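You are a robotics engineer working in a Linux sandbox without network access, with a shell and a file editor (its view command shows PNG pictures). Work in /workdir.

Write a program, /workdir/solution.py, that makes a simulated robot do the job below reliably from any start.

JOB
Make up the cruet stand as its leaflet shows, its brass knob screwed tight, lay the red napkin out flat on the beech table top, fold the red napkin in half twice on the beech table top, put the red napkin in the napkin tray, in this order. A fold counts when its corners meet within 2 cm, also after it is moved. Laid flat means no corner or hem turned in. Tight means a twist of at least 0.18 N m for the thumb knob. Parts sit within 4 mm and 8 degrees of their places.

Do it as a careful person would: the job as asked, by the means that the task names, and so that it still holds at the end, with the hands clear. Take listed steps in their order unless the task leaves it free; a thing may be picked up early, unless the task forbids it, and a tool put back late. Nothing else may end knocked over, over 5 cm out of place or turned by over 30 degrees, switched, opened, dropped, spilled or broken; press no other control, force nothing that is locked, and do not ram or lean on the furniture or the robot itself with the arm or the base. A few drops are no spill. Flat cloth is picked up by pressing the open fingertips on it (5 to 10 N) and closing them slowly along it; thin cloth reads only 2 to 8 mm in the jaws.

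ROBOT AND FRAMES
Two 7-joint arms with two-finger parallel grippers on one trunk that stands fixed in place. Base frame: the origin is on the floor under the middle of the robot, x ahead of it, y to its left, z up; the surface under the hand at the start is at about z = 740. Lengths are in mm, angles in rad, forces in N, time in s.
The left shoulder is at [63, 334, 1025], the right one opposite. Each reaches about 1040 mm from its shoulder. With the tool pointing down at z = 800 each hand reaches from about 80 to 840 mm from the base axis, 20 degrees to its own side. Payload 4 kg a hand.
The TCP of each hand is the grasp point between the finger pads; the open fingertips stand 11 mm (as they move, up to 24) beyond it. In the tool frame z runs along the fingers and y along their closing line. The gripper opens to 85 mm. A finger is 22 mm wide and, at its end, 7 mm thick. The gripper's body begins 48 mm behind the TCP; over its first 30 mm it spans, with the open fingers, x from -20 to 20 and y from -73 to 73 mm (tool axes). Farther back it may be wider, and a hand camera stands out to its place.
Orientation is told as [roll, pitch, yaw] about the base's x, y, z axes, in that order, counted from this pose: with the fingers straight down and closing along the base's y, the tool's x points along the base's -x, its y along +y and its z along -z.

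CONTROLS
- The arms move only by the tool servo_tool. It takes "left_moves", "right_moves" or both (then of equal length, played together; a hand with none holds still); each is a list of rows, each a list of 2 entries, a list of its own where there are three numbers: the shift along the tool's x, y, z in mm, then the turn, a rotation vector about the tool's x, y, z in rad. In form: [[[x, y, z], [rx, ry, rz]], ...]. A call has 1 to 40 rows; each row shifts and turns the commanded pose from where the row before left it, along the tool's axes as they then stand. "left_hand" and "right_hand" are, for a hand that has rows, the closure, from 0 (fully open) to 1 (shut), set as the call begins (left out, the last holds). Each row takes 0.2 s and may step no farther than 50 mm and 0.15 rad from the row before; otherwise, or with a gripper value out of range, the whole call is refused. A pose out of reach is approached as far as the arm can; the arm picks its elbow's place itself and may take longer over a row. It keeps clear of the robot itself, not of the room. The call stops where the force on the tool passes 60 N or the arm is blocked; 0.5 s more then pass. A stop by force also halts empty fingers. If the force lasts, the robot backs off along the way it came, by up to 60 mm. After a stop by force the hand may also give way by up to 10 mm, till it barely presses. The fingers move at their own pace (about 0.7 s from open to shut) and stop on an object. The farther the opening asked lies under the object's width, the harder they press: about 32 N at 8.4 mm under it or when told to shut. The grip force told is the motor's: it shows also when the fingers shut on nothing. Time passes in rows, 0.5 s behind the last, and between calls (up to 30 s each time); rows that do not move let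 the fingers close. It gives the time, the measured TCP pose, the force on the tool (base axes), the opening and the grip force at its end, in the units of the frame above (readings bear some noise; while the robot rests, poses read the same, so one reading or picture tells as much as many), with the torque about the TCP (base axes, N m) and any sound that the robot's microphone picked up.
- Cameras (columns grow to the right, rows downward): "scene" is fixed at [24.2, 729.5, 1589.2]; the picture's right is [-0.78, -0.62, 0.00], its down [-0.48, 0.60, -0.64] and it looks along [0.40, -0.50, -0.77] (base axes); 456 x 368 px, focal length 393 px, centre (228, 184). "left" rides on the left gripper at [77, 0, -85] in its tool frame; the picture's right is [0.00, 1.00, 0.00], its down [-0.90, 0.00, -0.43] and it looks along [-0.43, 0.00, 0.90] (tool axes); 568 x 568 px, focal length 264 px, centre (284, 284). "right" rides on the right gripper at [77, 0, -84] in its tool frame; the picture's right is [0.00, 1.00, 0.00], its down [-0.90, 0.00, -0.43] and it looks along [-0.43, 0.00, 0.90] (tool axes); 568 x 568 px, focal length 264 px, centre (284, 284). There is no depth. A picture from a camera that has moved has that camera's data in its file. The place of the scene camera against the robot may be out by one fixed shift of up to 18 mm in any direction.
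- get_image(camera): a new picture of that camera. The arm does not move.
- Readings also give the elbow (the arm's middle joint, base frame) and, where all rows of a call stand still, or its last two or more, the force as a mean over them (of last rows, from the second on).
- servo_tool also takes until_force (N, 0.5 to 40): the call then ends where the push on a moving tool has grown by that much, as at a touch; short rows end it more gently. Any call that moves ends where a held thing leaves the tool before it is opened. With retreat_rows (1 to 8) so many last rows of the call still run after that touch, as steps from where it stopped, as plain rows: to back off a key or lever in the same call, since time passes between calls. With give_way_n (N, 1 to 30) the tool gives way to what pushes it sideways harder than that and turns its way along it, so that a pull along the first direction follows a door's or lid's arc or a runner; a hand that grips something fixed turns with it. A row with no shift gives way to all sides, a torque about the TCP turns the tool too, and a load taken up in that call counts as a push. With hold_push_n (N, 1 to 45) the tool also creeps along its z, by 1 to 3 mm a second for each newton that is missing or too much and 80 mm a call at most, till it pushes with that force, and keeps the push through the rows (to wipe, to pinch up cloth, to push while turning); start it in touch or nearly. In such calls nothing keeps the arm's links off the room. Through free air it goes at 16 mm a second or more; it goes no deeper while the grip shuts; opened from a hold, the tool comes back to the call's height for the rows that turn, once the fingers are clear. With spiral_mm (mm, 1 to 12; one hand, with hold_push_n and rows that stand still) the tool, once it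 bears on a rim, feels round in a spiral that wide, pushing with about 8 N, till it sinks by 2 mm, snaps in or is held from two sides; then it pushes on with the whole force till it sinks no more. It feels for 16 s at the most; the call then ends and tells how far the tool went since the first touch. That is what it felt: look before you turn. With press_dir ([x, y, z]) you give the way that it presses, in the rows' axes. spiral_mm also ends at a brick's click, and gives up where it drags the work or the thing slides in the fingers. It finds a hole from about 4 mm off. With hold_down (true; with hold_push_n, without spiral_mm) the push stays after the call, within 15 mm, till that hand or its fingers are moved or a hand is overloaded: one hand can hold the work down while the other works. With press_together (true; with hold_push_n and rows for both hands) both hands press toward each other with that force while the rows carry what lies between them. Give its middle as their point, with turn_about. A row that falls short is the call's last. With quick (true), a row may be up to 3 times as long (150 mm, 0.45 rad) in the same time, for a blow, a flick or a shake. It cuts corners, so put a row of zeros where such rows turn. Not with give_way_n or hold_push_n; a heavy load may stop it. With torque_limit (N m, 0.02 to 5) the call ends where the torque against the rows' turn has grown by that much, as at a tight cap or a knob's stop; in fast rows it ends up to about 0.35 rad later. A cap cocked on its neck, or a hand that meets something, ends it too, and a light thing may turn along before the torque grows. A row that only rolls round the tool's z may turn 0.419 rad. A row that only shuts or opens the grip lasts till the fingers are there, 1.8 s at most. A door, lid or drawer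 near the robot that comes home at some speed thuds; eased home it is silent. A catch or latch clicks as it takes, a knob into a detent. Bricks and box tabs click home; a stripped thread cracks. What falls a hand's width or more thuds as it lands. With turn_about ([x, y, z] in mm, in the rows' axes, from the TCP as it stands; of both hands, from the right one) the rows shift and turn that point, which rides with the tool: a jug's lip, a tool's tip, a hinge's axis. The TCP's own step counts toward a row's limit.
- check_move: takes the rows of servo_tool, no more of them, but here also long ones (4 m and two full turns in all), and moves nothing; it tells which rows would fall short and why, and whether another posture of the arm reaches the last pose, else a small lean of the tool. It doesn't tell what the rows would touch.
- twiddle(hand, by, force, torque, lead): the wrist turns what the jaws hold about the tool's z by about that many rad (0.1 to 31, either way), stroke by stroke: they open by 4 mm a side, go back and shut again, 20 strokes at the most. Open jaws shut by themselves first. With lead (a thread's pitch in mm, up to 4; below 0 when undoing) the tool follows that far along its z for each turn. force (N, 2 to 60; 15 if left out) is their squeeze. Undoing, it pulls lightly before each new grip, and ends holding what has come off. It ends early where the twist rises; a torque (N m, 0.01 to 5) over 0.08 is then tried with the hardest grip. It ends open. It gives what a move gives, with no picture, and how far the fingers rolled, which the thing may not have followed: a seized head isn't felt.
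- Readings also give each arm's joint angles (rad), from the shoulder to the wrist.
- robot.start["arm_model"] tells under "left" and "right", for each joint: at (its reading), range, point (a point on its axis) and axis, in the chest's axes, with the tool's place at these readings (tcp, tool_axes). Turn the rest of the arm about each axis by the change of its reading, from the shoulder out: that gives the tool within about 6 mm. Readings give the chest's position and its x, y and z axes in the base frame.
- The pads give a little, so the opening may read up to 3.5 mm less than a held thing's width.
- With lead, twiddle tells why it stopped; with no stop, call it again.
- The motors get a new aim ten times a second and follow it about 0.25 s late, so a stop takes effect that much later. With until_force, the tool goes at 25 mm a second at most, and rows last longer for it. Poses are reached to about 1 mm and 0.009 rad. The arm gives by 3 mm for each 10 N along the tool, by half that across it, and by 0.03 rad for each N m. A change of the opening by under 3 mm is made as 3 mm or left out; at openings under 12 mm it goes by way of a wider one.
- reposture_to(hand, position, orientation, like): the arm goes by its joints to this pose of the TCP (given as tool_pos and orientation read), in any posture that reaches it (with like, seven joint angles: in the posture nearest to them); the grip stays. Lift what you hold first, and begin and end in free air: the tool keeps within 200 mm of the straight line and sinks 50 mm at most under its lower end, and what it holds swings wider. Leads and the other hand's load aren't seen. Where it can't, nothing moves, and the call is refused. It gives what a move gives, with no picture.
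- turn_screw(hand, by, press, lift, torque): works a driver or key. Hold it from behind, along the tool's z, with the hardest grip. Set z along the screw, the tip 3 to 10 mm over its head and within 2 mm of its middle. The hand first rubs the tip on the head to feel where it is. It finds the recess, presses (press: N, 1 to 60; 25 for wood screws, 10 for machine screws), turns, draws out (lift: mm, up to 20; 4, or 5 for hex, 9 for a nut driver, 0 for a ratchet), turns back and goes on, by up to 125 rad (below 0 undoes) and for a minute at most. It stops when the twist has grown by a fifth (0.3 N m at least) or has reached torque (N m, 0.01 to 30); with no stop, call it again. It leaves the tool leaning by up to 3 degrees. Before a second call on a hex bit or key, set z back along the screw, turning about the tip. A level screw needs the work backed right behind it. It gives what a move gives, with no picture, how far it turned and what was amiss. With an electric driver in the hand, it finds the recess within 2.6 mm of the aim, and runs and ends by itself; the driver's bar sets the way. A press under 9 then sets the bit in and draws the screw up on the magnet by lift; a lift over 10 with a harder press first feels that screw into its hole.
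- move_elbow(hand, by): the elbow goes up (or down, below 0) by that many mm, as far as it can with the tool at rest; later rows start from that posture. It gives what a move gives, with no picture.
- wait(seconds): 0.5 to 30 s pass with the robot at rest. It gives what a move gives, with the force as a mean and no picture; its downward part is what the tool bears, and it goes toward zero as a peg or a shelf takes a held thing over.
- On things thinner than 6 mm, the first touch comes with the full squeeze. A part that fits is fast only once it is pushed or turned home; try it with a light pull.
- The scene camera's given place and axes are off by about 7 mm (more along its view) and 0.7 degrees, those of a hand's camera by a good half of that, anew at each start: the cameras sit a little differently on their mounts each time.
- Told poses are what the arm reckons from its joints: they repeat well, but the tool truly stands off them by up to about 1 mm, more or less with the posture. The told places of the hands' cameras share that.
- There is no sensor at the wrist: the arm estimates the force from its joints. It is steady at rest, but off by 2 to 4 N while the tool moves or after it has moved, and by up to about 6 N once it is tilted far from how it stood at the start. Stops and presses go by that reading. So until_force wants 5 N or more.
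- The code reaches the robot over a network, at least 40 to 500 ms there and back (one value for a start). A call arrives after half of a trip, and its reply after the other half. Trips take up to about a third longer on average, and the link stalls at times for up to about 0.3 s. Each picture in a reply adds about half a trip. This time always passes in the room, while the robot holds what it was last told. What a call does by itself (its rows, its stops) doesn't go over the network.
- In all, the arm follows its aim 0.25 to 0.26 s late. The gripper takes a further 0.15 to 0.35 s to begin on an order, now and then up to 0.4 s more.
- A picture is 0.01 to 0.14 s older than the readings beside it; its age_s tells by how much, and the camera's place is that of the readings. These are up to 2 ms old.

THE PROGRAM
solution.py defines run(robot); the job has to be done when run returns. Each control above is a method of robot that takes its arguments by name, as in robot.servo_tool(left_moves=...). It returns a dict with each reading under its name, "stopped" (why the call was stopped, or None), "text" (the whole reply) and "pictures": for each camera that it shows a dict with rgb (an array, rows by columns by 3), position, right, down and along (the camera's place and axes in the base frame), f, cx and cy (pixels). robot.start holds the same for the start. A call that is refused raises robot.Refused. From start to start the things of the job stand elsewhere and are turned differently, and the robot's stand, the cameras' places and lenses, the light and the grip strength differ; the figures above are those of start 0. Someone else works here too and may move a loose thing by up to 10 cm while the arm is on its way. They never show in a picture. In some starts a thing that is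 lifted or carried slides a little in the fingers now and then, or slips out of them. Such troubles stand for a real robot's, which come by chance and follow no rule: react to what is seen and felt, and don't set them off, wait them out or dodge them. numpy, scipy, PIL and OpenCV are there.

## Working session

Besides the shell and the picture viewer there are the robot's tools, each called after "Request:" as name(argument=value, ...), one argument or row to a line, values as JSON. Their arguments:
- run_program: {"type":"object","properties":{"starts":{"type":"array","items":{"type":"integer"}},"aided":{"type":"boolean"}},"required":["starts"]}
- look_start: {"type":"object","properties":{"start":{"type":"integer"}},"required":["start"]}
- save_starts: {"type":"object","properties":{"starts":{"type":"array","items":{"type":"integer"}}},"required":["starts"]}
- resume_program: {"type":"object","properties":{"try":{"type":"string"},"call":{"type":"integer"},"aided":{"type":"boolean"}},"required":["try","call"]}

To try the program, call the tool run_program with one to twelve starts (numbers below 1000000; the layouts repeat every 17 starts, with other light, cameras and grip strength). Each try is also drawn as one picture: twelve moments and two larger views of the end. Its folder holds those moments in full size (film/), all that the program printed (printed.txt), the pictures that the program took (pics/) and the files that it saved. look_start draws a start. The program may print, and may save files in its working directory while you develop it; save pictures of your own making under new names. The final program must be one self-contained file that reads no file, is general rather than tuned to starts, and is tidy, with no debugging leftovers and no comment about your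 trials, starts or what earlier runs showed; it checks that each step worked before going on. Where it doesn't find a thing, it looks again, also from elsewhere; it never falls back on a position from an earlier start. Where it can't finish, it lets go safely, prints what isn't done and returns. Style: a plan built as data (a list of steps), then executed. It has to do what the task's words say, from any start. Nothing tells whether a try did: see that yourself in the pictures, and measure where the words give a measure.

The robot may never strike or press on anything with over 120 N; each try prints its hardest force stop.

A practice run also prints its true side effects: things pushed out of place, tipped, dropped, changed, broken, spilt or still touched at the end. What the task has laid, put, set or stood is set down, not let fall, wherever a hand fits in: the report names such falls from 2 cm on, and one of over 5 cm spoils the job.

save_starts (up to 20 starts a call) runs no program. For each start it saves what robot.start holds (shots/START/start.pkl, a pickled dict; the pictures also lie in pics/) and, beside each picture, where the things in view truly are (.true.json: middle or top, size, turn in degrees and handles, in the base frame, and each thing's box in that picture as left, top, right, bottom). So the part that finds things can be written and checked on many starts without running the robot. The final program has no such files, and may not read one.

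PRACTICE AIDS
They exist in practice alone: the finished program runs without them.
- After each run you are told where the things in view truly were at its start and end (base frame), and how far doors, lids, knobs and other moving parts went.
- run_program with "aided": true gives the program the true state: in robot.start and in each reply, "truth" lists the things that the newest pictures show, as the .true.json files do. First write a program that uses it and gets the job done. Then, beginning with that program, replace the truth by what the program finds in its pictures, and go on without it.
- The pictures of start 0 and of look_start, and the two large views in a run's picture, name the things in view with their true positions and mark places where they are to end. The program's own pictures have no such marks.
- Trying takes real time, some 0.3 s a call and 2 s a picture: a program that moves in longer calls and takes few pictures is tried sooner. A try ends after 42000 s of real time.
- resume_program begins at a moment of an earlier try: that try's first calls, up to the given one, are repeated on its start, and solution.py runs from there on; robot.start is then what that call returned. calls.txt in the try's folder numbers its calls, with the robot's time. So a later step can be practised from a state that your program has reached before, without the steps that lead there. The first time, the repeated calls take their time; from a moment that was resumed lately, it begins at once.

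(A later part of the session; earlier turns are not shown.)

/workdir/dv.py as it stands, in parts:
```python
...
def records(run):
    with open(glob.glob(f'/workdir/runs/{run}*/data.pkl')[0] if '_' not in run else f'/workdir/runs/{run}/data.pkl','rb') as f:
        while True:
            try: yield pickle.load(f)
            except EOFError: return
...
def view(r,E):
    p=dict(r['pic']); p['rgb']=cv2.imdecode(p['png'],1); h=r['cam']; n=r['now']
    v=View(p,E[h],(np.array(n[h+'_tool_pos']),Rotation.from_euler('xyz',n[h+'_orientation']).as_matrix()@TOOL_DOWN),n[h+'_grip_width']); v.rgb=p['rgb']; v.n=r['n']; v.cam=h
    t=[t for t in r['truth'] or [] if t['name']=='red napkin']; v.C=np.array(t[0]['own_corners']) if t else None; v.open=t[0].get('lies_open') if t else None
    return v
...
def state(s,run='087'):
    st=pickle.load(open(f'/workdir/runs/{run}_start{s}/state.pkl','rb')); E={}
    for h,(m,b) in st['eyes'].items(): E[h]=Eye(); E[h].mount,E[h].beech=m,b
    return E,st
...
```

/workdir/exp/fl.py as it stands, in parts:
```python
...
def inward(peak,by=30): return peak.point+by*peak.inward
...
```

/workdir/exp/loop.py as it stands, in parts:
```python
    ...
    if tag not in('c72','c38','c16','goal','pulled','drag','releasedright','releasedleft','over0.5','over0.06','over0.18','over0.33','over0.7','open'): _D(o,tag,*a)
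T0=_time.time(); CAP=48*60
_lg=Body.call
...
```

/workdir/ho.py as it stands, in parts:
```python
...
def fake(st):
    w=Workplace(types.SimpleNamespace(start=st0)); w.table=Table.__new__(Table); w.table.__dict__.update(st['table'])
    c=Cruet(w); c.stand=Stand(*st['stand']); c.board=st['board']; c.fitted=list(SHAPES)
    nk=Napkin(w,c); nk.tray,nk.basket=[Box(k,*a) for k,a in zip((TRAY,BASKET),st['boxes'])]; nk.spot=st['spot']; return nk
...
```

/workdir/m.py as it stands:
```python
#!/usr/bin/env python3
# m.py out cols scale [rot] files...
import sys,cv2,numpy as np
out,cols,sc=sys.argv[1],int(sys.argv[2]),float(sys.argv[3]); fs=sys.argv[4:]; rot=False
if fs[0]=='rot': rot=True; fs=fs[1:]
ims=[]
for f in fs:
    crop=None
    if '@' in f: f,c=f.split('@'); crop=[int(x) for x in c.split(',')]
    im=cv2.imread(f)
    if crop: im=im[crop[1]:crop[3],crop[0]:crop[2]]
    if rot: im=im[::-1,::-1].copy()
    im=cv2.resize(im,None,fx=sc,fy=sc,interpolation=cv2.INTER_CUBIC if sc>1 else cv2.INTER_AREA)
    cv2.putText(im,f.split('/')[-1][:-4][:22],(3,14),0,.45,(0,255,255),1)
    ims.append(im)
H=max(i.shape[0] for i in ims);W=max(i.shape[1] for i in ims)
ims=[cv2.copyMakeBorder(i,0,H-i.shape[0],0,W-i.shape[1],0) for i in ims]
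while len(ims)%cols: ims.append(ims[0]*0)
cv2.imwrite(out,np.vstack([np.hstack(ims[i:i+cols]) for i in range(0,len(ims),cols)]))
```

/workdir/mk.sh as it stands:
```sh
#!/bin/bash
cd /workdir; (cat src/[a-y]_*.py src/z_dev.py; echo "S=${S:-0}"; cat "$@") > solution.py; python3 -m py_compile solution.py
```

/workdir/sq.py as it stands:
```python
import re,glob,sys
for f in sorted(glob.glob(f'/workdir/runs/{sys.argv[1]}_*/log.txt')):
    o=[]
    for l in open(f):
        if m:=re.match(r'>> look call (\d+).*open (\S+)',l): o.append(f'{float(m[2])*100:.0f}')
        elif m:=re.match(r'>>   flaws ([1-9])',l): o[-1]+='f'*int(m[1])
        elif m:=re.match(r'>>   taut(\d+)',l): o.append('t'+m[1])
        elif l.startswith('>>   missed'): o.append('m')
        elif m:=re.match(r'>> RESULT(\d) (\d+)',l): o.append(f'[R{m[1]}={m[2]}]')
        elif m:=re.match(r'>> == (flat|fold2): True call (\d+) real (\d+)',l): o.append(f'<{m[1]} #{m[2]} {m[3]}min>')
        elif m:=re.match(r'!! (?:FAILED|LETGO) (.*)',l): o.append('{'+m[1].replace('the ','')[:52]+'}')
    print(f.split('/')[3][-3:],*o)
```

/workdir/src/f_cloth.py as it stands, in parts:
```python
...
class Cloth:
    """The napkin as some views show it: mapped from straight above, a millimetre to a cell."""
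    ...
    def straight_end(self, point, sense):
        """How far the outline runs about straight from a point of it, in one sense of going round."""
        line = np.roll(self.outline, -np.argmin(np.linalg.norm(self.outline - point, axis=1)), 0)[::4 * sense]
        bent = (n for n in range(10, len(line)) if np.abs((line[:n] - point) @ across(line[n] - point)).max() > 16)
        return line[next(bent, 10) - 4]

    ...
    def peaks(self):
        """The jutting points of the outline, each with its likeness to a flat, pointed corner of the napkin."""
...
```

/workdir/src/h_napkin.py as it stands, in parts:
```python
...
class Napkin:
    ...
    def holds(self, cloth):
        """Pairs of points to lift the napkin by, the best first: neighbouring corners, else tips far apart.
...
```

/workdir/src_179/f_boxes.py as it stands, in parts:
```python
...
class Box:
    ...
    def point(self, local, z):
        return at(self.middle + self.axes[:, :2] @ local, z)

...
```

```bash
cd /workdir; cat > /tmp/t.py <<'E'
import sys; sys.argv=['x']; __name__='x'
exec(open('/workdir/ho.py').read())
E,st=state(122,'179'); nk=fake(st)
for r in records('179_start122'):
    if r['n'] in (349,389):
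        v=view(r,E); cl=Cloth([v],nk.spot,480)
        for p in cl.peaks(): print(p.point.round(),p.inward.round(2),round(p.likeness,2),[cl.straight_end(p.point,s).round() for s in(1,-1)])
        print(nk.holds(cl))
E
timeout 60 python3 /tmp/t.py
```

```text
[399.  16. 741.] [0.83 0.56 0.  ] 0.27 [array([582.,  -2., 741.]), array([335., 270., 741.])]
[629.   1. 741.] [-0.71  0.7   0.  ] 0.85 [array([627.,  81., 741.]), array([417.,   6., 741.])]
[629.  78. 741.] [-0.81 -0.58  0.  ] 0.18 [array([572., 121., 741.]), array([629.,   1., 741.])]
[587. 221. 741.] [-0.81 -0.58  0.  ] 0.88 [array([318., 303., 741.]), array([575., 116., 741.])]
[314. 301. 741.] [ 0.81 -0.59  0.  ] 0.0 [array([364., 153., 741.]), array([588., 220., 741.])]
[{'left': array([343.28721454, 280.14060256, 741.        ]), 'right': array([524.16151983,  26.61982744, 741.        ])}, {'left': array([343.28721454, 280.14060256, 741.        ]), 'right': array([602.88501077,  65.09617567, 741.        ])}, {'left': array([343.28721454, 280.14060256, 741.        ]), 'right': array([429.28754692,  36.26531568, 741.        ])}]
[313. -33. 741.] [0.93 0.38 0.  ] 0.05 [array([367., -60., 741.]), array([324., 137., 741.])]
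[358. -64. 741.] [0.13 0.99 0.  ] 0.02 [array([434., -41., 741.]), array([313., -32., 741.])]
[418. -54. 741.] [-0.2   0.98  0.  ] 0.05 [array([521., 100., 741.]), array([351., -55., 741.])]
[550. 169. 741.] [-0.93 -0.37  0.  ] 0.89 [array([309., 301., 741.]), array([462.,  -8., 741.])]
[300. 301. 741.] [ 0.96 -0.26  0.  ] 0.0 [array([329., 269., 741.]), array([551., 169., 741.])]
[{'left': array([520.38914762, 148.33509309, 741.        ]), 'right': array([372.72516017, -30.52281624, 741.        ])}, {'left': array([334.71996996, 291.07997383, 741.        ]), 'right': array([410.66607891, -18.34313614, 741.        ])}, {'left': array([334.71996996, 291.07997383, 741.        ]), 'right': array([362.76449685, -28.1760557 , 741.        ])}, {'left': array([334.71996996, 291.07997383, 741.        ]), 'right': array([516.87687513, 155.79433741, 741.        ])}]
```

```bash
cd /workdir; sed -i 's/CAP=48\*60/CAP=52*60/' exp/loop.py; S=0 ./mk.sh exp/dv2.py exp/loop.py
```

```text
(no output)
```

Request:
run_program(
  starts=[137,139,140,142,143,144,145,147,149,150,151,152],
  aided=true,
)

```text
start 137: the program ran to its end; ended at 1844 s after 941 calls; force stops 0; side effects: tt napkin is still touched; picture: runs/180_start137/film.png
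truly, at the start (base frame, mm): cruet stand middle [659.0, 187.0, 803.0], turned -142.0 degrees; handle post middle [492.0, 449.0, 796.0], turned -94.0 degrees; salt shaker middle [414.0, 209.0, 778.0], turned 176.0 degrees; pepper shaker middle [530.0, 344.0, 778.0], turned -1.0 degrees; sesame oil cruet middle [402.0, 363.0, 784.0], turned -102.0 degrees; rice vinegar cruet middle [408.0, 119.0, 784.0], turned 19.0 degrees; thumb knob middle [589.0, 456.0, 751.0], turned 152.0 degrees; red napkin middle [741.0, -240.0, 770.0], its own corners [[677.0, -126.0, 759.0], [661.0, -313.0, 756.0], [822.0, -345.0, 757.0], [815.0, -165.0, 757.0]], 33% lying open; beech table top top [698.0, 50.0, 740.0], turned -90.0 degrees; napkin tray top [508.0, -270.0, 745.0], turned -90.0 degrees; napkin tray middle [508.0, -270.0, 754.0], turned -90.0 degrees; peg board middle [462.0, 451.0, 755.0], turned -94.0 degrees
truly, at the end (base frame, mm): cruet stand middle [660.0, 446.0, 803.0], turned -143.0 degrees; handle post middle [660.0, 446.0, 810.0], turned -99.0 degrees; salt shaker middle [668.0, 501.0, 790.0], turned 71.0 degrees; pepper shaker middle [604.0, 454.0, 790.0], turned -8.0 degrees; sesame oil cruet middle [715.0, 438.0, 796.0], turned 86.0 degrees; rice vinegar cruet middle [652.0, 391.0, 796.0], turned 101.0 degrees; thumb knob middle [660.0, 446.0, 865.0], turned 120.0 degrees; red napkin middle [427.0, 136.0, 760.0], its own corners [[464.0, 117.0, 748.0], [406.0, -49.0, 751.0], [604.0, 135.0, 744.0], [390.0, 287.0, 788.0]], 58% lying open; peg board middle [462.0, 451.0, 755.0], turned -94.0 degrees; napkin tray middle [511.0, -276.0, 754.0], turned -89.0 degrees; linen basket middle [739.0, -241.0, 758.0], turned -89.0 degrees
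All steps are done.
Trouble with 'check3': the napkin does not lie folded in the tray

start 139: the program ran to its end; ended at 1763 s after 834 calls; force stops 0; side effects: tt napkin is still touched; picture: runs/180_start139/film.png
truly, at the start (base frame, mm): cruet stand middle [580.0, 233.0, 803.0], turned 65.0 degrees; handle post middle [446.0, 401.0, 796.0], turned -91.0 degrees; salt shaker middle [618.0, 411.0, 778.0], turned 162.0 degrees; pepper shaker middle [351.0, 205.0, 778.0], turned 147.0 degrees; sesame oil cruet middle [357.0, 575.0, 784.0], turned 18.0 degrees; rice vinegar cruet middle [540.0, 532.0, 784.0], turned 27.0 degrees; thumb knob middle [414.0, 284.0, 751.0], turned 123.0 degrees; red napkin middle [733.0, -199.0, 770.0], its own corners [[739.0, -69.0, 759.0], [627.0, -219.0, 756.0], [747.0, -331.0, 757.0], [835.0, -175.0, 757.0]], 32% lying open; beech table top top [598.0, 100.0, 740.0], turned -90.0 degrees; napkin tray top [408.0, -220.0, 745.0], turned -90.0 degrees; peg board middle [416.0, 402.0, 755.0], turned -91.0 degrees; leaflet middle [807.0, 312.0, 873.0], turned -86.0 degrees; napkin tray middle [408.0, -220.0, 754.0], turned -90.0 degrees
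truly, at the end (base frame, mm): cruet stand middle [582.0, 495.0, 803.0], turned 65.0 degrees; handle post middle [581.0, 495.0, 810.0], turned -99.0 degrees; salt shaker middle [601.0, 443.0, 790.0], turned -85.0 degrees; pepper shaker middle [634.0, 513.0, 790.0], turned -18.0 degrees; sesame oil cruet middle [529.0, 476.0, 796.0], turned 71.0 degrees; rice vinegar cruet middle [563.0, 546.0, 796.0], turned -48.0 degrees; thumb knob middle [582.0, 495.0, 865.0], turned 104.0 degrees; red napkin middle [482.0, 124.0, 742.0], its own corners [[321.0, 262.0, 740.0], [323.0, -1.0, 741.0], [633.0, -29.0, 749.0], [634.0, 276.0, 742.0]], 92% lying open; beech table top top [598.0, 100.0, 740.0], turned -90.0 degrees; peg board middle [416.0, 402.0, 755.0], turned -91.0 degrees; napkin tray middle [411.0, -225.0, 754.0], turned -89.0 degrees; linen basket middle [718.0, -211.0, 758.0], turned -125.0 degrees
All steps are done.

start 140: the program ran to its end; ended at 1589 s after 687 calls; force stops 0; side effects: none; picture: runs/180_start140/film.png
truly, at the start (base frame, mm): cruet stand middle [565.0, 253.0, 803.0], turned -69.0 degrees; handle post middle [419.0, 491.0, 796.0], turned -93.0 degrees; salt shaker middle [400.0, 207.0, 778.0], turned 45.0 degrees; pepper shaker middle [279.0, 488.0, 778.0], turned 118.0 degrees; sesame oil cruet middle [468.0, 397.0, 784.0], turned -160.0 degrees; rice vinegar cruet middle [373.0, 306.0, 784.0], turned 91.0 degrees; thumb knob middle [346.0, 537.0, 756.0], turned 165.0 degrees; red napkin middle [661.0, -243.0, 770.0], its own corners [[610.0, -124.0, 759.0], [573.0, -307.0, 756.0], [730.0, -357.0, 757.0], [742.0, -178.0, 757.0]], 32% lying open; beech table top top [598.0, 50.0, 740.0], turned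 -90.0 degrees; napkin tray top [408.0, -270.0, 745.0], turned -90.0 degrees; leaflet middle [800.0, 292.0, 873.0], turned -86.0 degrees; napkin tray middle [408.0, -270.0, 754.0], turned -90.0 degrees; peg board middle [389.0, 492.0, 755.0], turned -93.0 degrees; linen basket middle [659.0, -244.0, 758.0], turned -95.0 degrees
truly, at the end (base frame, mm): cruet stand middle [555.0, 443.0, 808.0], turned -70.0 degrees; handle post middle [556.0, 442.0, 815.0], turned -76.0 degrees; salt shaker middle [505.0, 467.0, 798.0], turned 53.0 degrees; pepper shaker middle [531.0, 393.0, 792.0], turned -91.0 degrees; sesame oil cruet middle [579.0, 493.0, 803.0], turned 69.0 degrees; rice vinegar cruet middle [605.0, 421.0, 798.0], turned -115.0 degrees; thumb knob middle [557.0, 439.0, 870.0], turned -176.0 degrees; red napkin middle [661.0, -243.0, 770.0], its own corners [[610.0, -124.0, 759.0], [573.0, -307.0, 756.0], [730.0, -357.0, 757.0], [742.0, -178.0, 757.0]], 32% lying open; beech table top top [598.0, 50.0, 740.0], turned -90.0 degrees; napkin tray top [408.0, -270.0, 745.0], turned -90.0 degrees; leaflet middle [800.0, 292.0, 873.0], turned -86.0 degrees; splash collar middle [373.0, -565.0, 753.0], turned -90.0 degrees; napkin tray middle [408.0, -270.0, 754.0], turned -90.0 degrees; peg board middle [424.0, 490.0, 755.0], turned -63.0 degrees; enamel pot middle [548.0, -685.0, 781.0], turned -90.0 degrees
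Trouble with 'start the knob on the thread': stopped in row 4 (left hand): the held thing left the tool; the commanded pose is now the measured one
Trouble with 'put the sesame oil cruet in its well': stopped in row 3 (left hand): the held thing left the tool; the commanded pose is now the measured one
Trouble with 'put the pepper shaker in its well': the pepper shaker is not between the fingers
Trouble with 'make sure the knob is tight': the knob is not screwed down tight
Trouble with 'make sure the knob is tight': the thumb knob was not found
Trouble with 'make sure the knob is tight': the thumb knob was not found
Not done: make sure the knob is tight; check the cruet stand; find the tray and the basket

start 142: the program ran to its end; ended at 1805 s after 969 calls; force stops 0; side effects: tt napkin is still touched; picture: runs/180_start142/film.png
truly, at the start (base frame, mm): cruet stand middle [614.0, 238.0, 803.0], turned -89.0 degrees; handle post middle [415.0, 352.0, 796.0], turned -95.0 degrees; salt shaker middle [335.0, 126.0, 778.0], turned -148.0 degrees; pepper shaker middle [453.0, 258.0, 778.0], turned 80.0 degrees; sesame oil cruet middle [471.0, 168.0, 784.0], turned 32.0 degrees; rice vinegar cruet middle [530.0, 38.0, 784.0], turned -152.0 degrees; thumb knob middle [401.0, 398.0, 751.0], turned -5.0 degrees; red napkin middle [812.0, -315.0, 770.0], its own corners [[823.0, -186.0, 759.0], [705.0, -331.0, 756.0], [821.0, -448.0, 757.0], [915.0, -295.0, 757.0]], 32% lying open; beech table top top [648.0, -50.0, 740.0], turned -90.0 degrees; napkin tray top [458.0, -370.0, 745.0], turned -90.0 degrees; napkin tray middle [458.0, -370.0, 754.0], turned -90.0 degrees; peg board middle [385.0, 355.0, 755.0], turned -95.0 degrees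; leaflet middle [868.0, 214.0, 873.0], turned -89.0 degrees; linen basket middle [810.0, -315.0, 758.0], turned -123.0 degrees
truly, at the end (base frame, mm): cruet stand middle [612.0, 345.0, 803.0], turned -90.0 degrees; handle post middle [612.0, 344.0, 810.0], turned -82.0 degrees; salt shaker middle [574.0, 384.0, 790.0], turned 130.0 degrees; pepper shaker middle [573.0, 304.0, 790.0], turned 126.0 degrees; sesame oil cruet middle [652.0, 384.0, 796.0], turned -102.0 degrees; rice vinegar cruet middle [652.0, 305.0, 796.0], turned -16.0 degrees; thumb knob middle [612.0, 345.0, 865.0], turned 66.0 degrees; red napkin middle [541.0, 5.0, 743.0], its own corners [[622.0, 176.0, 741.0], [418.0, 139.0, 741.0], [401.0, -152.0, 740.0], [611.0, -116.0, 749.0]], 81% lying open; beech table top top [648.0, -50.0, 740.0], turned -90.0 degrees; peg board middle [385.0, 355.0, 755.0], turned -95.0 degrees; napkin tray middle [458.0, -370.0, 754.0], turned -90.0 degrees; linen basket middle [811.0, -315.0, 758.0], turned -123.0 degrees; leaflet middle [868.0, 214.0, 873.0], turned -89.0 degrees
All steps are done.
Trouble with 'check3': the napkin does not lie folded in the tray
Trouble with 'flat': the left hand cannot reach [ 605.  -96. 1103.]
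Trouble while letting go: the left hand cannot reach [ 605.  -96. 1103.]
Trouble with 'flat': the left hand cannot reach [ 605.  -96. 1103.]
Trouble while letting go: the left hand cannot reach [ 605.  -96. 1103.]
Trouble with 'flat': the left hand cannot reach [ 680.  136. 1087.]
Trouble with 'flat': the left hand cannot reach [529.  37. 834.]
Trouble while letting go: the left hand cannot reach [538.  46. 910.]
Trouble with 'flat': the left hand cannot reach [529.  36. 834.]
Trouble with 'flat': the left hand cannot reach [ 677.  154. 1083.]

start 143: the program ran to its end; ended at 1701 s after 948 calls; force stops 0; side effects: none; picture: runs/180_start143/film.png
truly, at the start (base frame, mm): cruet stand middle [691.0, 426.0, 803.0], turned -15.0 degrees; handle post middle [480.0, 469.0, 796.0], turned -109.0 degrees; salt shaker middle [400.0, 250.0, 778.0], turned -143.0 degrees; pepper shaker middle [570.0, 485.0, 778.0], turned -13.0 degrees; sesame oil cruet middle [482.0, 147.0, 784.0], turned 74.0 degrees; rice vinegar cruet middle [404.0, 376.0, 784.0], turned 89.0 degrees; thumb knob middle [642.0, 244.0, 751.0], turned -66.0 degrees; red napkin middle [789.0, -300.0, 770.0], its own corners [[721.0, -189.0, 759.0], [712.0, -376.0, 756.0], [874.0, -402.0, 757.0], [860.0, -223.0, 757.0]], 32% lying open; beech table top top [698.0, 50.0, 740.0], turned -90.0 degrees; napkin tray top [508.0, -270.0, 745.0], turned -90.0 degrees; napkin tray middle [508.0, -270.0, 754.0], turned -90.0 degrees; peg board middle [451.0, 479.0, 755.0], turned -109.0 degrees
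truly, at the end (base frame, mm): cruet stand middle [691.0, 426.0, 803.0], turned -16.0 degrees; handle post middle [691.0, 426.0, 810.0], turned -94.0 degrees; salt shaker middle [642.0, 399.0, 790.0], turned -120.0 degrees; pepper shaker middle [717.0, 378.0, 790.0], turned 107.0 degrees; sesame oil cruet middle [663.0, 473.0, 796.0], turned 14.0 degrees; rice vinegar cruet middle [738.0, 453.0, 796.0], turned -52.0 degrees; thumb knob middle [691.0, 426.0, 865.0], turned -52.0 degrees; red napkin middle [530.0, 43.0, 743.0], its own corners [[690.0, 196.0, 754.0], [425.0, 98.0, 741.0], [425.0, -101.0, 768.0], [689.0, -107.0, 745.0]], 90% lying open; beech table top top [698.0, 50.0, 740.0], turned -90.0 degrees; napkin tray top [513.0, -276.0, 745.0], turned -89.0 degrees; linen basket middle [788.0, -301.0, 758.0], turned -87.0 degrees; napkin tray middle [513.0, -276.0, 754.0], turned -89.0 degrees; peg board middle [452.0, 479.0, 755.0], turned -109.0 degrees; splash collar middle [473.0, -565.0, 753.0], turned -90.0 degrees
All steps are done.
Trouble with 'fold2': the fingers did not take both layers

start 144: the program ran to its end; ended at 1862 s after 742 calls; force stops 0; side effects: tt napkin is still touched; picture: runs/180_start144/film.png
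truly, at the start (base frame, mm): cruet stand middle [722.0, 333.0, 803.0], turned 86.0 degrees; handle post middle [576.0, 414.0, 796.0], turned -94.0 degrees; salt shaker middle [560.0, 324.0, 778.0], turned 139.0 degrees; pepper shaker middle [465.0, 137.0, 778.0], turned -166.0 degrees; sesame oil cruet middle [462.0, 338.0, 784.0], turned 166.0 degrees; rice vinegar cruet middle [605.0, 94.0, 784.0], turned 30.0 degrees; thumb knob middle [544.0, 172.0, 751.0], turned 118.0 degrees; red napkin middle [842.0, -280.0, 770.0], its own corners [[729.0, -217.0, 759.0], [812.0, -384.0, 756.0], [966.0, -328.0, 757.0], [867.0, -178.0, 757.0]], 32% lying open; beech table top top [748.0, 0.0, 740.0], turned -90.0 degrees; napkin tray top [558.0, -320.0, 745.0], turned -90.0 degrees; peg board middle [546.0, 416.0, 755.0], turned -94.0 degrees; napkin tray middle [558.0, -320.0, 754.0], turned -90.0 degrees
truly, at the end (base frame, mm): cruet stand middle [727.0, 394.0, 803.0], turned 86.0 degrees; handle post middle [728.0, 394.0, 810.0], turned -97.0 degrees; salt shaker middle [764.0, 352.0, 790.0], turned -79.0 degrees; pepper shaker middle [769.0, 430.0, 790.0], turned 52.0 degrees; sesame oil cruet middle [685.0, 357.0, 796.0], turned -133.0 degrees; rice vinegar cruet middle [690.0, 435.0, 796.0], turned -22.0 degrees; thumb knob middle [727.0, 394.0, 865.0], turned 125.0 degrees; red napkin middle [581.0, 59.0, 751.0], its own corners [[435.0, -62.0, 753.0], [712.0, -64.0, 751.0], [699.0, 204.0, 741.0], [444.0, 185.0, 757.0]], 77% lying open; beech table top top [748.0, 0.0, 740.0], turned -90.0 degrees; peg board middle [546.0, 416.0, 755.0], turned -94.0 degrees; napkin tray middle [558.0, -320.0, 754.0], turned -90.0 degrees
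All steps are done.

start 145: the program ran to its end; ended at 1928 s after 924 calls; force stops 0; side effects: tt napkin is still touched; picture: runs/180_start145/film.png
truly, at the start (base frame, mm): cruet stand middle [713.0, 286.0, 803.0], turned -107.0 degrees; handle post middle [474.0, 369.0, 796.0], turned -90.0 degrees; salt shaker middle [661.0, 56.0, 778.0], turned -145.0 degrees; pepper shaker middle [393.0, 155.0, 778.0], turned 102.0 degrees; sesame oil cruet middle [511.0, 15.0, 784.0], turned -92.0 degrees; rice vinegar cruet middle [544.0, 281.0, 784.0], turned -110.0 degrees; thumb knob middle [389.0, 411.0, 756.0], turned -48.0 degrees; red napkin middle [860.0, -357.0, 770.0], its own corners [[746.0, -296.0, 759.0], [832.0, -462.0, 756.0], [985.0, -403.0, 757.0], [883.0, -255.0, 757.0]], 32% lying open; beech table top top [698.0, -50.0, 740.0], turned -90.0 degrees; napkin tray top [508.0, -370.0, 745.0], turned -90.0 degrees; peg board middle [444.0, 369.0, 755.0], turned -90.0 degrees; napkin tray middle [508.0, -370.0, 754.0], turned -90.0 degrees; leaflet middle [928.0, 187.0, 873.0], turned -88.0 degrees
truly, at the end (base frame, mm): cruet stand middle [711.0, 342.0, 803.0], turned -117.0 degrees; handle post middle [710.0, 341.0, 810.0], turned -108.0 degrees; salt shaker middle [693.0, 395.0, 790.0], turned 145.0 degrees; pepper shaker middle [658.0, 324.0, 790.0], turned 122.0 degrees; sesame oil cruet middle [764.0, 359.0, 796.0], turned 109.0 degrees; rice vinegar cruet middle [728.0, 289.0, 796.0], turned 0.0 degrees; thumb knob middle [711.0, 342.0, 865.0], turned -47.0 degrees; red napkin middle [745.0, 21.0, 961.0], its own corners [[758.0, 81.0, 771.0], [737.0, -133.0, 890.0], [688.0, -39.0, 942.0], [750.0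, 175.0, 986.0]], 25% lying open; beech table top top [698.0, -50.0, 740.0], turned -90.0 degrees; napkin tray top [508.0, -370.0, 745.0], turned -90.0 degrees; leaflet middle [928.0, 187.0, 873.0], turned -88.0 degrees; linen basket middle [859.0, -360.0, 758.0], turned -56.0 degrees
All steps are done.
Trouble with 'flat': the napkin is not in the right hand
Trouble with 'fold1': the fingers took too much or too little of the corners

start 147: the program ran to its end; ended at 1833 s after 921 calls; force stops 0; side effects: tt napkin is still touched; picture: runs/180_start147/film.png
truly, at the start (base frame, mm): cruet stand middle [611.0, 259.0, 803.0], turned -75.0 degrees; handle post middle [358.0, 446.0, 796.0], turned -90.0 degrees; salt shaker middle [397.0, 312.0, 778.0], turned -30.0 degrees; pepper shaker middle [563.0, 85.0, 778.0], turned 154.0 degrees; sesame oil cruet middle [321.0, 279.0, 784.0], turned -99.0 degrees; rice vinegar cruet middle [333.0, 134.0, 784.0], turned 38.0 degrees; thumb knob middle [450.0, 394.0, 751.0], turned -83.0 degrees; red napkin middle [721.0, -228.0, 770.0], its own corners [[686.0, -103.0, 759.0], [626.0, -280.0, 756.0], [775.0, -350.0, 757.0], [810.0, -174.0, 757.0]], 32% lying open; beech table top top [598.0, 0.0, 740.0], turned -90.0 degrees; napkin tray top [408.0, -320.0, 745.0], turned -90.0 degrees; napkin tray middle [408.0, -320.0, 754.0], turned -90.0 degrees; peg board middle [328.0, 446.0, 755.0], turned -90.0 degrees; linen basket middle [719.0, -229.0, 758.0], turned -102.0 degrees
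truly, at the end (base frame, mm): cruet stand middle [611.0, 396.0, 803.0], turned -79.0 degrees; handle post middle [611.0, 396.0, 810.0], turned -95.0 degrees; salt shaker middle [564.0, 427.0, 790.0], turned -38.0 degrees; pepper shaker middle [579.0, 349.0, 790.0], turned -148.0 degrees; sesame oil cruet middle [642.0, 442.0, 796.0], turned 125.0 degrees; rice vinegar cruet middle [656.0, 365.0, 796.0], turned -180.0 degrees; thumb knob middle [611.0, 396.0, 865.0], turned -98.0 degrees; red napkin middle [180.0, 164.0, 984.0], its own corners [[241.0, -11.0, 1062.0], [204.0, 231.0, 1073.0], [147.0, 284.0, 800.0], [207.0, 238.0, 1047.0]], 19% lying open; beech table top top [598.0, 0.0, 740.0], turned -90.0 degrees; napkin tray top [408.0, -320.0, 745.0], turned -90.0 degrees; peg board middle [328.0, 446.0, 755.0], turned -90.0 degrees
Trouble with 'start the knob on the thread': the thumb knob is no longer where it was
Trouble with 'put the rice vinegar cruet in its well': the rice vinegar cruet does not sit in its place
All steps are done.
Trouble with 'check3': the napkin does not lie folded in the tray

start 149: the program ran to its end; ended at 1854 s after 792 calls; force stops 0; side effects: none; picture: runs/180_start149/film.png
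truly, at the start (base frame, mm): cruet stand middle [671.0, 417.0, 803.0], turned 101.0 degrees; handle post middle [466.0, 494.0, 796.0], turned -102.0 degrees; salt shaker middle [584.0, 541.0, 778.0], turned -48.0 degrees; pepper shaker middle [565.0, 175.0, 778.0], turned 53.0 degrees; sesame oil cruet middle [415.0, 179.0, 784.0], turned 151.0 degrees; rice vinegar cruet middle [404.0, 423.0, 784.0], turned 0.0 degrees; thumb knob middle [404.0, 589.0, 751.0], turned 107.0 degrees; red napkin middle [766.0, -114.0, 770.0], its own corners [[735.0, 12.0, 759.0], [669.0, -163.0, 756.0], [816.0, -238.0, 757.0], [857.0, -63.0, 757.0]], 32% lying open; beech table top top [698.0, 100.0, 740.0], turned -90.0 degrees; napkin tray top [508.0, -220.0, 745.0], turned -90.0 degrees; peg board middle [436.0, 500.0, 755.0], turned -102.0 degrees; napkin tray middle [508.0, -220.0, 754.0], turned -90.0 degrees
truly, at the end (base frame, mm): cruet stand middle [673.0, 494.0, 803.0], turned 111.0 degrees; handle post middle [673.0, 493.0, 810.0], turned -68.0 degrees; salt shaker middle [723.0, 472.0, 790.0], turned 105.0 degrees; pepper shaker middle [695.0, 544.0, 790.0], turned -64.0 degrees; sesame oil cruet middle [650.0, 444.0, 796.0], turned -139.0 degrees; rice vinegar cruet middle [622.0, 516.0, 796.0], turned -20.0 degrees; thumb knob middle [673.0, 494.0, 865.0], turned 115.0 degrees; red napkin middle [525.0, 212.0, 742.0], its own corners [[367.0, 47.0, 741.0], [682.0, 64.0, 742.0], [673.0, 369.0, 741.0], [359.0, 355.0, 744.0]], 98% lying open; beech table top top [698.0, 100.0, 740.0], turned -90.0 degrees; peg board middle [436.0, 500.0, 755.0], turned -102.0 degrees; leaflet middle [921.0, 282.0, 873.0], turned -86.0 degrees
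All steps are done.
Trouble with 'fold2': the left hand cannot reach [394. -83. 856.]
Trouble with 'check1': the corners of the napkin do not meet

start 150: the program ran to its end; ended at 1862 s after 840 calls; force stops 0; side effects: tt napkin is still touched; picture: runs/180_start150/film.png
truly, at the start (base frame, mm): cruet stand middle [667.0, 110.0, 803.0], turned -113.0 degrees; handle post middle [538.0, 392.0, 796.0], turned -74.0 degrees; salt shaker middle [517.0, 266.0, 778.0], turned 53.0 degrees; pepper shaker middle [479.0, 37.0, 778.0], turned 44.0 degrees; sesame oil cruet middle [444.0, 277.0, 784.0], turned -143.0 degrees; rice vinegar cruet middle [600.0, 284.0, 784.0], turned 17.0 degrees; thumb knob middle [612.0, 341.0, 751.0], turned -60.0 degrees; red napkin middle [798.0, -372.0, 770.0], its own corners [[808.0, -242.0, 759.0], [691.0, -388.0, 756.0], [808.0, -504.0, 757.0], [901.0, -351.0, 757.0]], 32% lying open; beech table top top [698.0, -50.0, 740.0], turned -90.0 degrees; napkin tray top [508.0, -370.0, 745.0], turned -90.0 degrees; napkin tray middle [508.0, -370.0, 754.0], turned -90.0 degrees; peg board middle [509.0, 383.0, 755.0], turned -74.0 degrees
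truly, at the end (base frame, mm): cruet stand middle [691.0, 345.0, 803.0], turned -114.0 degrees; handle post middle [691.0, 345.0, 810.0], turned -93.0 degrees; salt shaker middle [671.0, 397.0, 790.0], turned -23.0 degrees; pepper shaker middle [639.0, 324.0, 790.0], turned 61.0 degrees; sesame oil cruet middle [743.0, 365.0, 796.0], turned 58.0 degrees; rice vinegar cruet middle [712.0, 295.0, 796.0], turned 126.0 degrees; thumb knob middle [691.0, 345.0, 865.0], turned 39.0 degrees; red napkin middle [584.0, 11.0, 747.0], its own corners [[675.0, 175.0, 740.0], [661.0, -53.0, 740.0], [669.0, 66.0, 748.0], [408.0, 79.0, 770.0]], 51% lying open; beech table top top [698.0, -50.0, 740.0], turned -90.0 degrees; napkin tray top [508.0, -370.0, 745.0], turned -90.0 degrees; leaflet middle [922.0, 174.0, 873.0], turned -92.0 degrees; peg board middle [509.0, 383.0, 755.0], turned -74.0 degrees; linen basket middle [796.0, -371.0, 758.0], turned -122.0 degrees; napkin tray middle [508.0, -370.0, 754.0], turned -90.0 degrees
All steps are done.
Trouble with 'fold1': the fingers did not take the corners cleanly
Trouble with 'flat': the napkin is not in the right hand

start 151: the program ran to its end; ended at 1822 s after 814 calls; force stops 0; side effects: tt napkin is still touched; picture: runs/180_start151/film.png
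truly, at the start (base frame, mm): cruet stand middle [669.0, 289.0, 803.0], turned 38.0 degrees; handle post middle [435.0, 493.0, 796.0], turned -93.0 degrees; salt shaker middle [427.0, 377.0, 778.0], turned -131.0 degrees; pepper shaker middle [499.0, 169.0, 778.0], turned 22.0 degrees; sesame oil cruet middle [603.0, 469.0, 784.0], turned -74.0 degrees; rice vinegar cruet middle [436.0, 311.0, 784.0], turned -118.0 degrees; thumb knob middle [355.0, 541.0, 751.0], turned 91.0 degrees; red napkin middle [724.0, -161.0, 770.0], its own corners [[630.0, -71.0, 759.0], [669.0, -254.0, 756.0], [833.0, -238.0, 757.0], [773.0, -68.0, 757.0]], 31% lying open; beech table top top [648.0, 50.0, 740.0], turned -90.0 degrees; napkin tray top [458.0, -270.0, 745.0], turned -90.0 degrees; napkin tray middle [458.0, -270.0, 754.0], turned -90.0 degrees; linen basket middle [723.0, -162.0, 758.0], turned -72.0 degrees; peg board middle [406.0, 495.0, 755.0], turned -94.0 degrees; leaflet middle [882.0, 300.0, 873.0], turned -90.0 degrees
truly, at the end (base frame, mm): cruet stand middle [668.0, 445.0, 803.0], turned 34.0 degrees; handle post middle [668.0, 444.0, 810.0], turned -87.0 degrees; salt shaker middle [658.0, 390.0, 790.0], turned -48.0 degrees; pepper shaker middle [723.0, 434.0, 790.0], turned -166.0 degrees; sesame oil cruet middle [612.0, 455.0, 796.0], turned -89.0 degrees; rice vinegar cruet middle [678.0, 499.0, 796.0], turned 96.0 degrees; thumb knob middle [668.0, 445.0, 865.0], turned 134.0 degrees; red napkin middle [451.0, 158.0, 758.0], its own corners [[558.0, 50.0, 786.0], [494.0, 247.0, 784.0], [453.0, 267.0, 741.0], [299.0, 44.0, 741.0]], 62% lying open; beech table top top [648.0, 50.0, 740.0], turned -90.0 degrees; napkin tray top [461.0, -275.0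, 745.0], turned -89.0 degrees; linen basket middle [722.0, -162.0, 758.0], turned -71.0 degrees; peg board middle [405.0, 495.0, 755.0], turned -93.0 degrees; leaflet middle [882.0, 300.0, 873.0], turned -90.0 degrees; napkin tray middle [461.0, -275.0, 754.0], turned -89.0 degrees
All steps are done.
Trouble with 'check3': the napkin does not lie folded in the tray

start 152: the program ran to its end; ended at 1714 s after 819 calls; force stops 0; side effects: tt napkin is still touched; picture: runs/180_start152/film.png
truly, at the start (base frame, mm): cruet stand middle [702.0, 248.0, 803.0], turned -81.0 degrees; handle post middle [561.0, 331.0, 796.0], turned -88.0 degrees; salt shaker middle [431.0, 136.0, 778.0], turned -94.0 degrees; pepper shaker middle [549.0, 237.0, 778.0], turned -71.0 degrees; sesame oil cruet middle [449.0, 38.0, 784.0], turned 39.0 degrees; rice vinegar cruet middle [577.0, 98.0, 784.0], turned 77.0 degrees; thumb knob middle [634.0, 85.0, 751.0], turned -90.0 degrees; red napkin middle [793.0, -384.0, 770.0], its own corners [[738.0, -266.0, 759.0], [707.0, -451.0, 756.0], [866.0, -495.0, 757.0], [872.0, -316.0, 757.0]], 31% lying open; beech table top top [748.0, -100.0, 740.0], turned -90.0 degrees; napkin tray top [558.0, -420.0, 745.0], turned -90.0 degrees; napkin tray middle [558.0, -420.0, 754.0], turned -90.0 degrees; peg board middle [531.0, 330.0, 755.0], turned -88.0 degrees; linen basket middle [791.0, -385.0, 758.0], turned -93.0 degrees
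truly, at the end (base frame, mm): cruet stand middle [707.0, 295.0, 803.0], turned -81.0 degrees; handle post middle [707.0, 295.0, 810.0], turned -96.0 degrees; salt shaker middle [662.0, 328.0, 790.0], turned -154.0 degrees; pepper shaker middle [674.0, 249.0, 790.0], turned -26.0 degrees; sesame oil cruet middle [740.0, 340.0, 796.0], turned -93.0 degrees; rice vinegar cruet middle [753.0, 262.0, 796.0], turned -139.0 degrees; thumb knob middle [707.0, 295.0, 865.0], turned -95.0 degrees; red napkin middle [421.0, 12.0, 730.0], its own corners [[380.0, 160.0, 661.0], [428.0, 72.0, 762.0], [556.0, -63.0, 752.0], [376.0, -140.0, 648.0]], 33% lying open; beech table top top [748.0, -100.0, 740.0], turned -90.0 degrees; napkin tray top [558.0, -420.0, 745.0], turned -90.0 degrees; napkin tray middle [558.0, -420.0, 754.0], turned -90.0 degrees
All steps are done.
Trouble with 'flat': the napkin is not in the right hand
```

```bash
cd /workdir; python3 sq.py 180 | cut -c1-520
```

```text
137 33 44 t307 60 t229 99 <flat #383 19min> t229 [R1=7] <fold2 #499 26min> [R2=13] [R3=16] 27 32 31 t227 57 m t229 97 <flat #690 39min> t229 [R1=6] <fold2 #810 45min> [R2=11] {check3 857 napkin does not lie folded in tray} [R3=238] 32 28 41 t328
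139 32 m m m 67 t228 99 <flat #366 18min> t229 [R1=4] <fold2 #480 25min> [R2=13] [R3=17] 26 30 m 44 t357 40 t320 41 m m t206 48 t218 93f t229 98 <flat #821 51min>
140 {start knob on thread 100 stopped in row 4 (left hand} {put sesame oil cruet in its well 224 stopped in row } {put pepper shaker in its well 346 pepper shaker is n} {make sure knob is tight 528 knob is not screwed down} {make sure knob is tight 605 thumb knob was not found} {make sure knob is tight 679 thumb knob was not found}
142 32 57 t304 60 t230 97 <flat #395 18min> m t232 [R1=8] <fold2 #513 24min> [R2=9] {check3 570 napkin does not lie folded in tray} [R3=291] 36 27 m {flat 625 left hand cannot reach [ 605.  -96. 1103.]} {left hand cannot reach [ 605.  -96. 1103.]} 19 m m {flat 656 left hand cannot reach [ 605.  -96. 1103.]} {left hand cannot reach [ 605.  -96. 1103.]} 19 m m 32 t218 {flat 712 left hand cannot reach [ 680.  136. 1087.]} 47 {flat 729 left hand cannot reach [529.  37. 834.]} {left hand cannot reach [538.  46. 910.]} 4
143 32 40 m t293 60 t341 55 t231 95f t230 97f t231 82 t230 98 <flat #552 28min> t232 [R1=17] {fold2 640 fingers did not take both layers} [R1=17] <fold2 #695 35min> [R2=31] 26 20 m m 21 30 t216 41 t217 50 t246 78 t264
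144 32 41 t231 98 <flat #347 20min> t230 [R1=13] <fold2 #473 28min> [R2=23] [R3=16] 25 27 20 13 25 t243 45 t294 60 t231
145 32 50 {flat 359 napkin is not in right hand} 38 t333 48 t239 93f t230 98f t230 82 t229 98 <flat #581 32min> t229 [R1=36] 51 m t230 98 <flat #699 39min> t245 {fold1 736 fingers took too much or too little of cor} 98f t230 99 <flat #789 44min> t229 [R1=25] 50 t290 46 t240
147 {start knob on thread 63 thumb knob is no longer wher} {put rice vinegar cruet in its well 165 rice vinegar } 32 33 t356 47 t380 54 t214 89 m t229 95 <flat #527 28min> t229 [R1=9] <fold2 #643 36min> [R2=20] {check3 696 napkin does not lie folded in tray} [R3=296] 46 51 t247 39 t364 42 t215 53 t231 55 t247
149 32 39 t342 64 t228 98 <flat #389 25min> t229 [R1=8] {fold2 512 left hand cannot reach [394. -83. 856.]} {check1 529 corners of napkin do not meet} [R1=15] 27 51 t250 67 m t237 90 t230 97f m t231 95 t230
150 32 47 t241 94 t230 98 <flat #413 22min> {fold1 432 fingers did not take corners cleanly} 98 <flat #444 23min> t231 [R1=10] <fold2 #559 30min> [R2=9] [R3=10] 26 31 t175 33 t233 49 {flat 746 napkin is not in right hand} 40 t281 46 m t214
151 31 42 m t312 62 t227 97f t230 99f t229 84 t212 100 <flat #515 30min> t230 [R1=13] <fold2 #628 38min> [R2=25] {check3 676 napkin does not lie folded in tray} [R3=303] 52 49 t217 39 t238 51 t272
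152 31 39 {flat 318 napkin is not in right hand} 37 t329 35 t378 46 t231 97 <flat #462 27min> t231 [R1=6] <fold2 #575 35min> [R2=13] [R3=12] 25 28 m m 19 18 20 m m 30 t244 37
```

```bash
cd /workdir
cp -r src src_180; for s in 137 142 150; do echo == $s; awk '/RESULT2/{f=1} f{print} /RESULT3/{f=0}' runs/180_start$s/log.txt | grep -E '^(>>|!!)' | grep -vE 'elbow|== ' | cut -c1-210; done
```

```text
== 137
>> RESULT2 13
>> jut call 517 t 1121.0 open 0.26 area 0.237 order 0123 [389, -117, 741] [[-4, 11, 0], [-7, 11, 0], [-3, 0, 0]] SPREAD 13 13
>>   by [-61.  69.   0.] -0.32 depth 145 goal [322. -49. 741.]
>> jut call 525 t 1132.7 open 0.28 area 0.248 order 0213 [322, -50, 735] [[5, 10, 2], [8, 9, 4], [2, -3, 4]] SPREAD 13 13
>>   by [-0.  4.  0.] 0.01 depth 145 goal [322. -49. 741.]
>>   way [ 0.05 -1.    0.  ] -0.64
>>   c0       #534 order 2103 [327, -36, 747] [[3, -2, 2], [-1, -15, 13], [11, -24, 22]] SPREAD 34 26 tips [([399, 421, 1067], 85.1), ([328, -35, 746], 1.9)]
>> stowed call 545 t 1166.6 open 0.27 area 0.243 order 0213 [428, -340, 746] [[7, 13, 0], [8, 12, 1], [12, -3, 1]] SPREAD 16 16
>>   size [162. 163.] 0.97
>> RESULT3 16
>> RESULT2 11
>> jut call 828 t 1647.0 open 0.26 area 0.242 order 1230 [393, -97, 741] [[-4, 3, 2], [4, -5, 3], [-3, -1, 7]] SPREAD 11 11
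>>   by [-65.  55.   0.] -0.23 depth 155 goal [322. -50. 741.]
>> jut call 837 t 1659.6 open 0.26 area 0.244 order 1230 [335, -46, 733] [[-5, 4, 2], [-4, -4, 7], [-8, 1, 8]] SPREAD 11 8
>>   by [-2.  3.  0.] -0.0 depth 155 goal [322. -50. 741.]
>>   way [ 0.05 -1.    0.  ] -0.64
>>   c0       #846 order 1203 [339, -49, 747] [[-9, 8, 10], [-15, 5, 13], [-11, 1, 16]] SPREAD 20 15 tips [([402, 420, 1069], 85.1), ([327, -28, 746], 2.4)]
>> stowed call 857 t 1695.8 open 0.32 area 0.309 [[431, -341, 748], [420, -112, 741], [450, -347, 747], [437, -350, 746]]
>>   size [261. 153.] 1.24
!! FAILED check3 857 the napkin does not lie folded in the tray
>> RESULT3 238
== 142
>> RESULT2 9
>> jut call 533 t 1050.8 open 0.25 area 0.234 order 3210 [341, -67, 741] [[-6, -7, 1], [-3, -2, 2], [-2, -4, 3]] SPREAD 9 9
>>   by [-66. 160.   0.] -0.27 depth 151 goal [270.5  84.  741. ]
>> jut call 541 t 1063.1 open 0.25 area 0.241 order 2130 [271, 86, 734] [[2, -1, 1], [8, 4, 2], [1, -2, 5]] SPREAD 9 9
>>   by [13.  7.  0.] -0.05 depth 151 goal [270.5  84.  741. ]
>> jut call 550 t 1073.5 open 0.26 area 0.246 order 1230 [283, 78, 738] [[-1, 15, 2], [7, 18, 2], [-2, 10, 4]] SPREAD 19 19
>>   by [-4.  6.  0.] 0.0 depth 151 goal [270.5  84.  741. ]
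>>   way [ 0.05 -1.    0.  ] -0.64
>>   c0       #559 order 3201 [291, 94, 739] [[-9, 1, 9], [-12, -4, 13], [-6, -14, 21]] SPREAD 25 15 tips [([400, 420, 1069], 85.2), ([278, 98, 745], 1.6)]
>> stowed call 570 t 1107.3 open 0.36 area 0.337 [[386, -427, 763], [387, -444, 761], [388, -427, 758], [439, -157, 748]]
>>   size [274. 161.] 1.35
!! FAILED check3 570 the napkin does not lie folded in the tray
>> RESULT3 291
== 150
>> RESULT2 9
>> jut call 578 t 1357.1 open 0.25 area 0.231 order 3210 [391, -99, 741] [[-4, 1, 1], [-5, 7, 2], [1, 1, 5]] SPREAD 9 8
>>   by [-68.  -4.   0.] -0.26 depth 153 goal [ 322.5 -101.   741. ]
>> jut call 587 t 1371.9 open 0.25 area 0.231 order 1230 [321, -94, 734] [[1, -4, 0], [4, -6, 0], [2, -8, 3]] SPREAD 8 8
>>   by [0. 1. 0.] -0.02 depth 153 goal [ 322.5 -101.   741. ]
>>   way [ 0. -1.  0.] -0.64
>>   c0       #596 order 1230 [319, -92, 756] [[3, -2, 1], [6, -3, 1], [1, -7, 6]] SPREAD 9 7 tips [([399, 420, 1068], 84.8), ([330, -82, 747], 2.7)]
>> stowed call 607 t 1409.2 open 0.26 area 0.239 order 1230 [419, -439, 746] [[6, -3, 0], [8, -3, 0], [-1, 2, 2]] SPREAD 10 10
>>   size [160. 167.] 0.96
>> RESULT3 10
```

```bash
cd /workdir; awk '/RESULT2/{f=1} f{print} /RESULT3/{f=0}' runs/180_start142/log.txt | awk '/way/{f=1} f{print}' | head -22 | cut -c1-170; fs=""; for s in 137 142 147 151; do fs="$fs $(ls runs/180_start$s/s*.png | grep -B1 stowed | tail -2)"; done; python3 m.py v/a.png 4 0.8 $fs
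```

```text
>>   way [ 0.05 -1.    0.  ] -0.64
#551 1076.3 servo R7 [269.5, 54.6, 998.7] [-0.87, -0.0, -3.1] q[2.3, -1.4, 0.7, 0.6] F[0, -2, 2] w72.4 g0.2  [2s] 
#552 1078.5 servo R7 [268.8, 54.6, 812.5] [-0.87, -0.0, -3.1] q[2.5, -2.2, 0.9, 1.7] F[0, -2, 2] w72.4 g0.0  [1s] 
#553 1079.4 move_ R0 [268.7, 54.8, 812.9] [-0.87, -0.0, -3.1] q[2.5, -2.2, 0.9, 1.7] F[0, -2, 2] w72.4 g0.1  [1s] {'right hand out of reach, approached as far as the arm 
>>   elbow [307.1, -172.0, 1326.0] [ 0.588  0.773 -0.003  2.457 -2.173  0.913  1.662]
#554 1081.6 servo R8 [268.4, 54.8, 735.3] [-0.87, -0.0, -3.1] q[2.4, -2.3, 1.1, 1.9] F[1, -2, 4] w72.4 g0.1  [1s] 
#555 1083.5 servo R6 [268.2, 107.0, 735.8] [-0.87, -0.0, -3.1] q[2.3, -2.4, 1.0, 1.8] F[1, -4, 2] w72.4 g0.1  [1s] 
#556 1084.7 servo R3 [269.2, 89.9, 750.7] [-0.87, -0.0, -3.1] q[2.4, -2.3, 1.0, 1.8] F[0, -2, 1] w38.4 g0.1  [2s] 
#557 1085.7 servo R2 [278.4, 83.0, 757.8] [-0.87, -0.0, -3.1] q[2.4, -2.3, 1.0, 1.7] F[1, -2, 2] w16.4 g0.1  [2s] 
#558 1087.0 servo R1 [278.4, 79.5, 760.5] [-0.87, -0.0, -3.1] q[2.4, -2.3, 1.0, 1.7] F[2, -1, 3] w1.6 g45.0  [4s] 
#559   pic scene [[279.0, 90.0, 752.0], [285.0, 80.0, 760.0], [282.0, 95.0, 748.0], [291.0, 94.0, 739.0]] 0.26
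>>   c0       #559 order 3201 [291, 94, 739] [[-9, 1, 9], [-12, -4, 13], [-6, -14, 21]] SPREAD 25 15 tips [([400, 420, 1069], 85.2), ([278, 98, 745], 1.6)]
#560 1088.4 servo R3 [288.6, 70.0, 800.7] [-0.8, 0.0, -3.1] q[2.4, -2.1, 0.8, 1.5] F[0, -2, 2] w1.6 g44.9  [4s] 
#561 1090.0 servo R5 [348.5, 19.7, 821.0] [-0.8, 0.0, -3.1] q[2.3, -1.8, 0.7, 1.3] F[0, -1, 2] w1.6 g44.4  [6s] 
#562 1094.7 servo R20 [502.7, -327.8, 874.3] [-0.5, -0.01, -3.1] q[1.7, -0.7, 1.2, 0.9] F[1, 0, 3] w1.6 g45.1  [14s] 
#563 1096.1 servo R4 [462.5, -376.0, 859.7] [-0.5, -0.0, -3.1] q[1.8, -0.7, 1.2, 1.0] F[1, -1, 2] w1.6 g45.4  [5s] 
#564 1097.5 servo R4 [414.0, -408.4, 815.5] [-0.4, 0.0, -3.1] q[2.0, -0.7, 1.0, 1.2] F[1, 0, 2] w1.6 g44.9  [6s] 
#565 1098.7 servo R3 [392.2, -420.6, 784.8] [-0.25, -0.0, -3.09] q[2.1, -0.7, 0.7, 1.2] F[1, -1, 2] w1.6 g44.8  [6s] 
#566 1099.8 servo R2 [393.4, -433.9, 788.3] [-0.25, -0.0, -3.09] q[2.1, -0.7, 0.8, 1.2] F[0, 0, 2] w35.6 g0.0  [4s] 
#567 1100.8 servo R2 [394.0, -433.1, 858.6] [-0.25, -0.0, -3.09] q[2.0, -0.6, 0.9, 1.1] F[0, -1, 3] w35.6 g0.0  [2s] 
>> == stow: True call 567 real 26 min
== STEP check3 567
```

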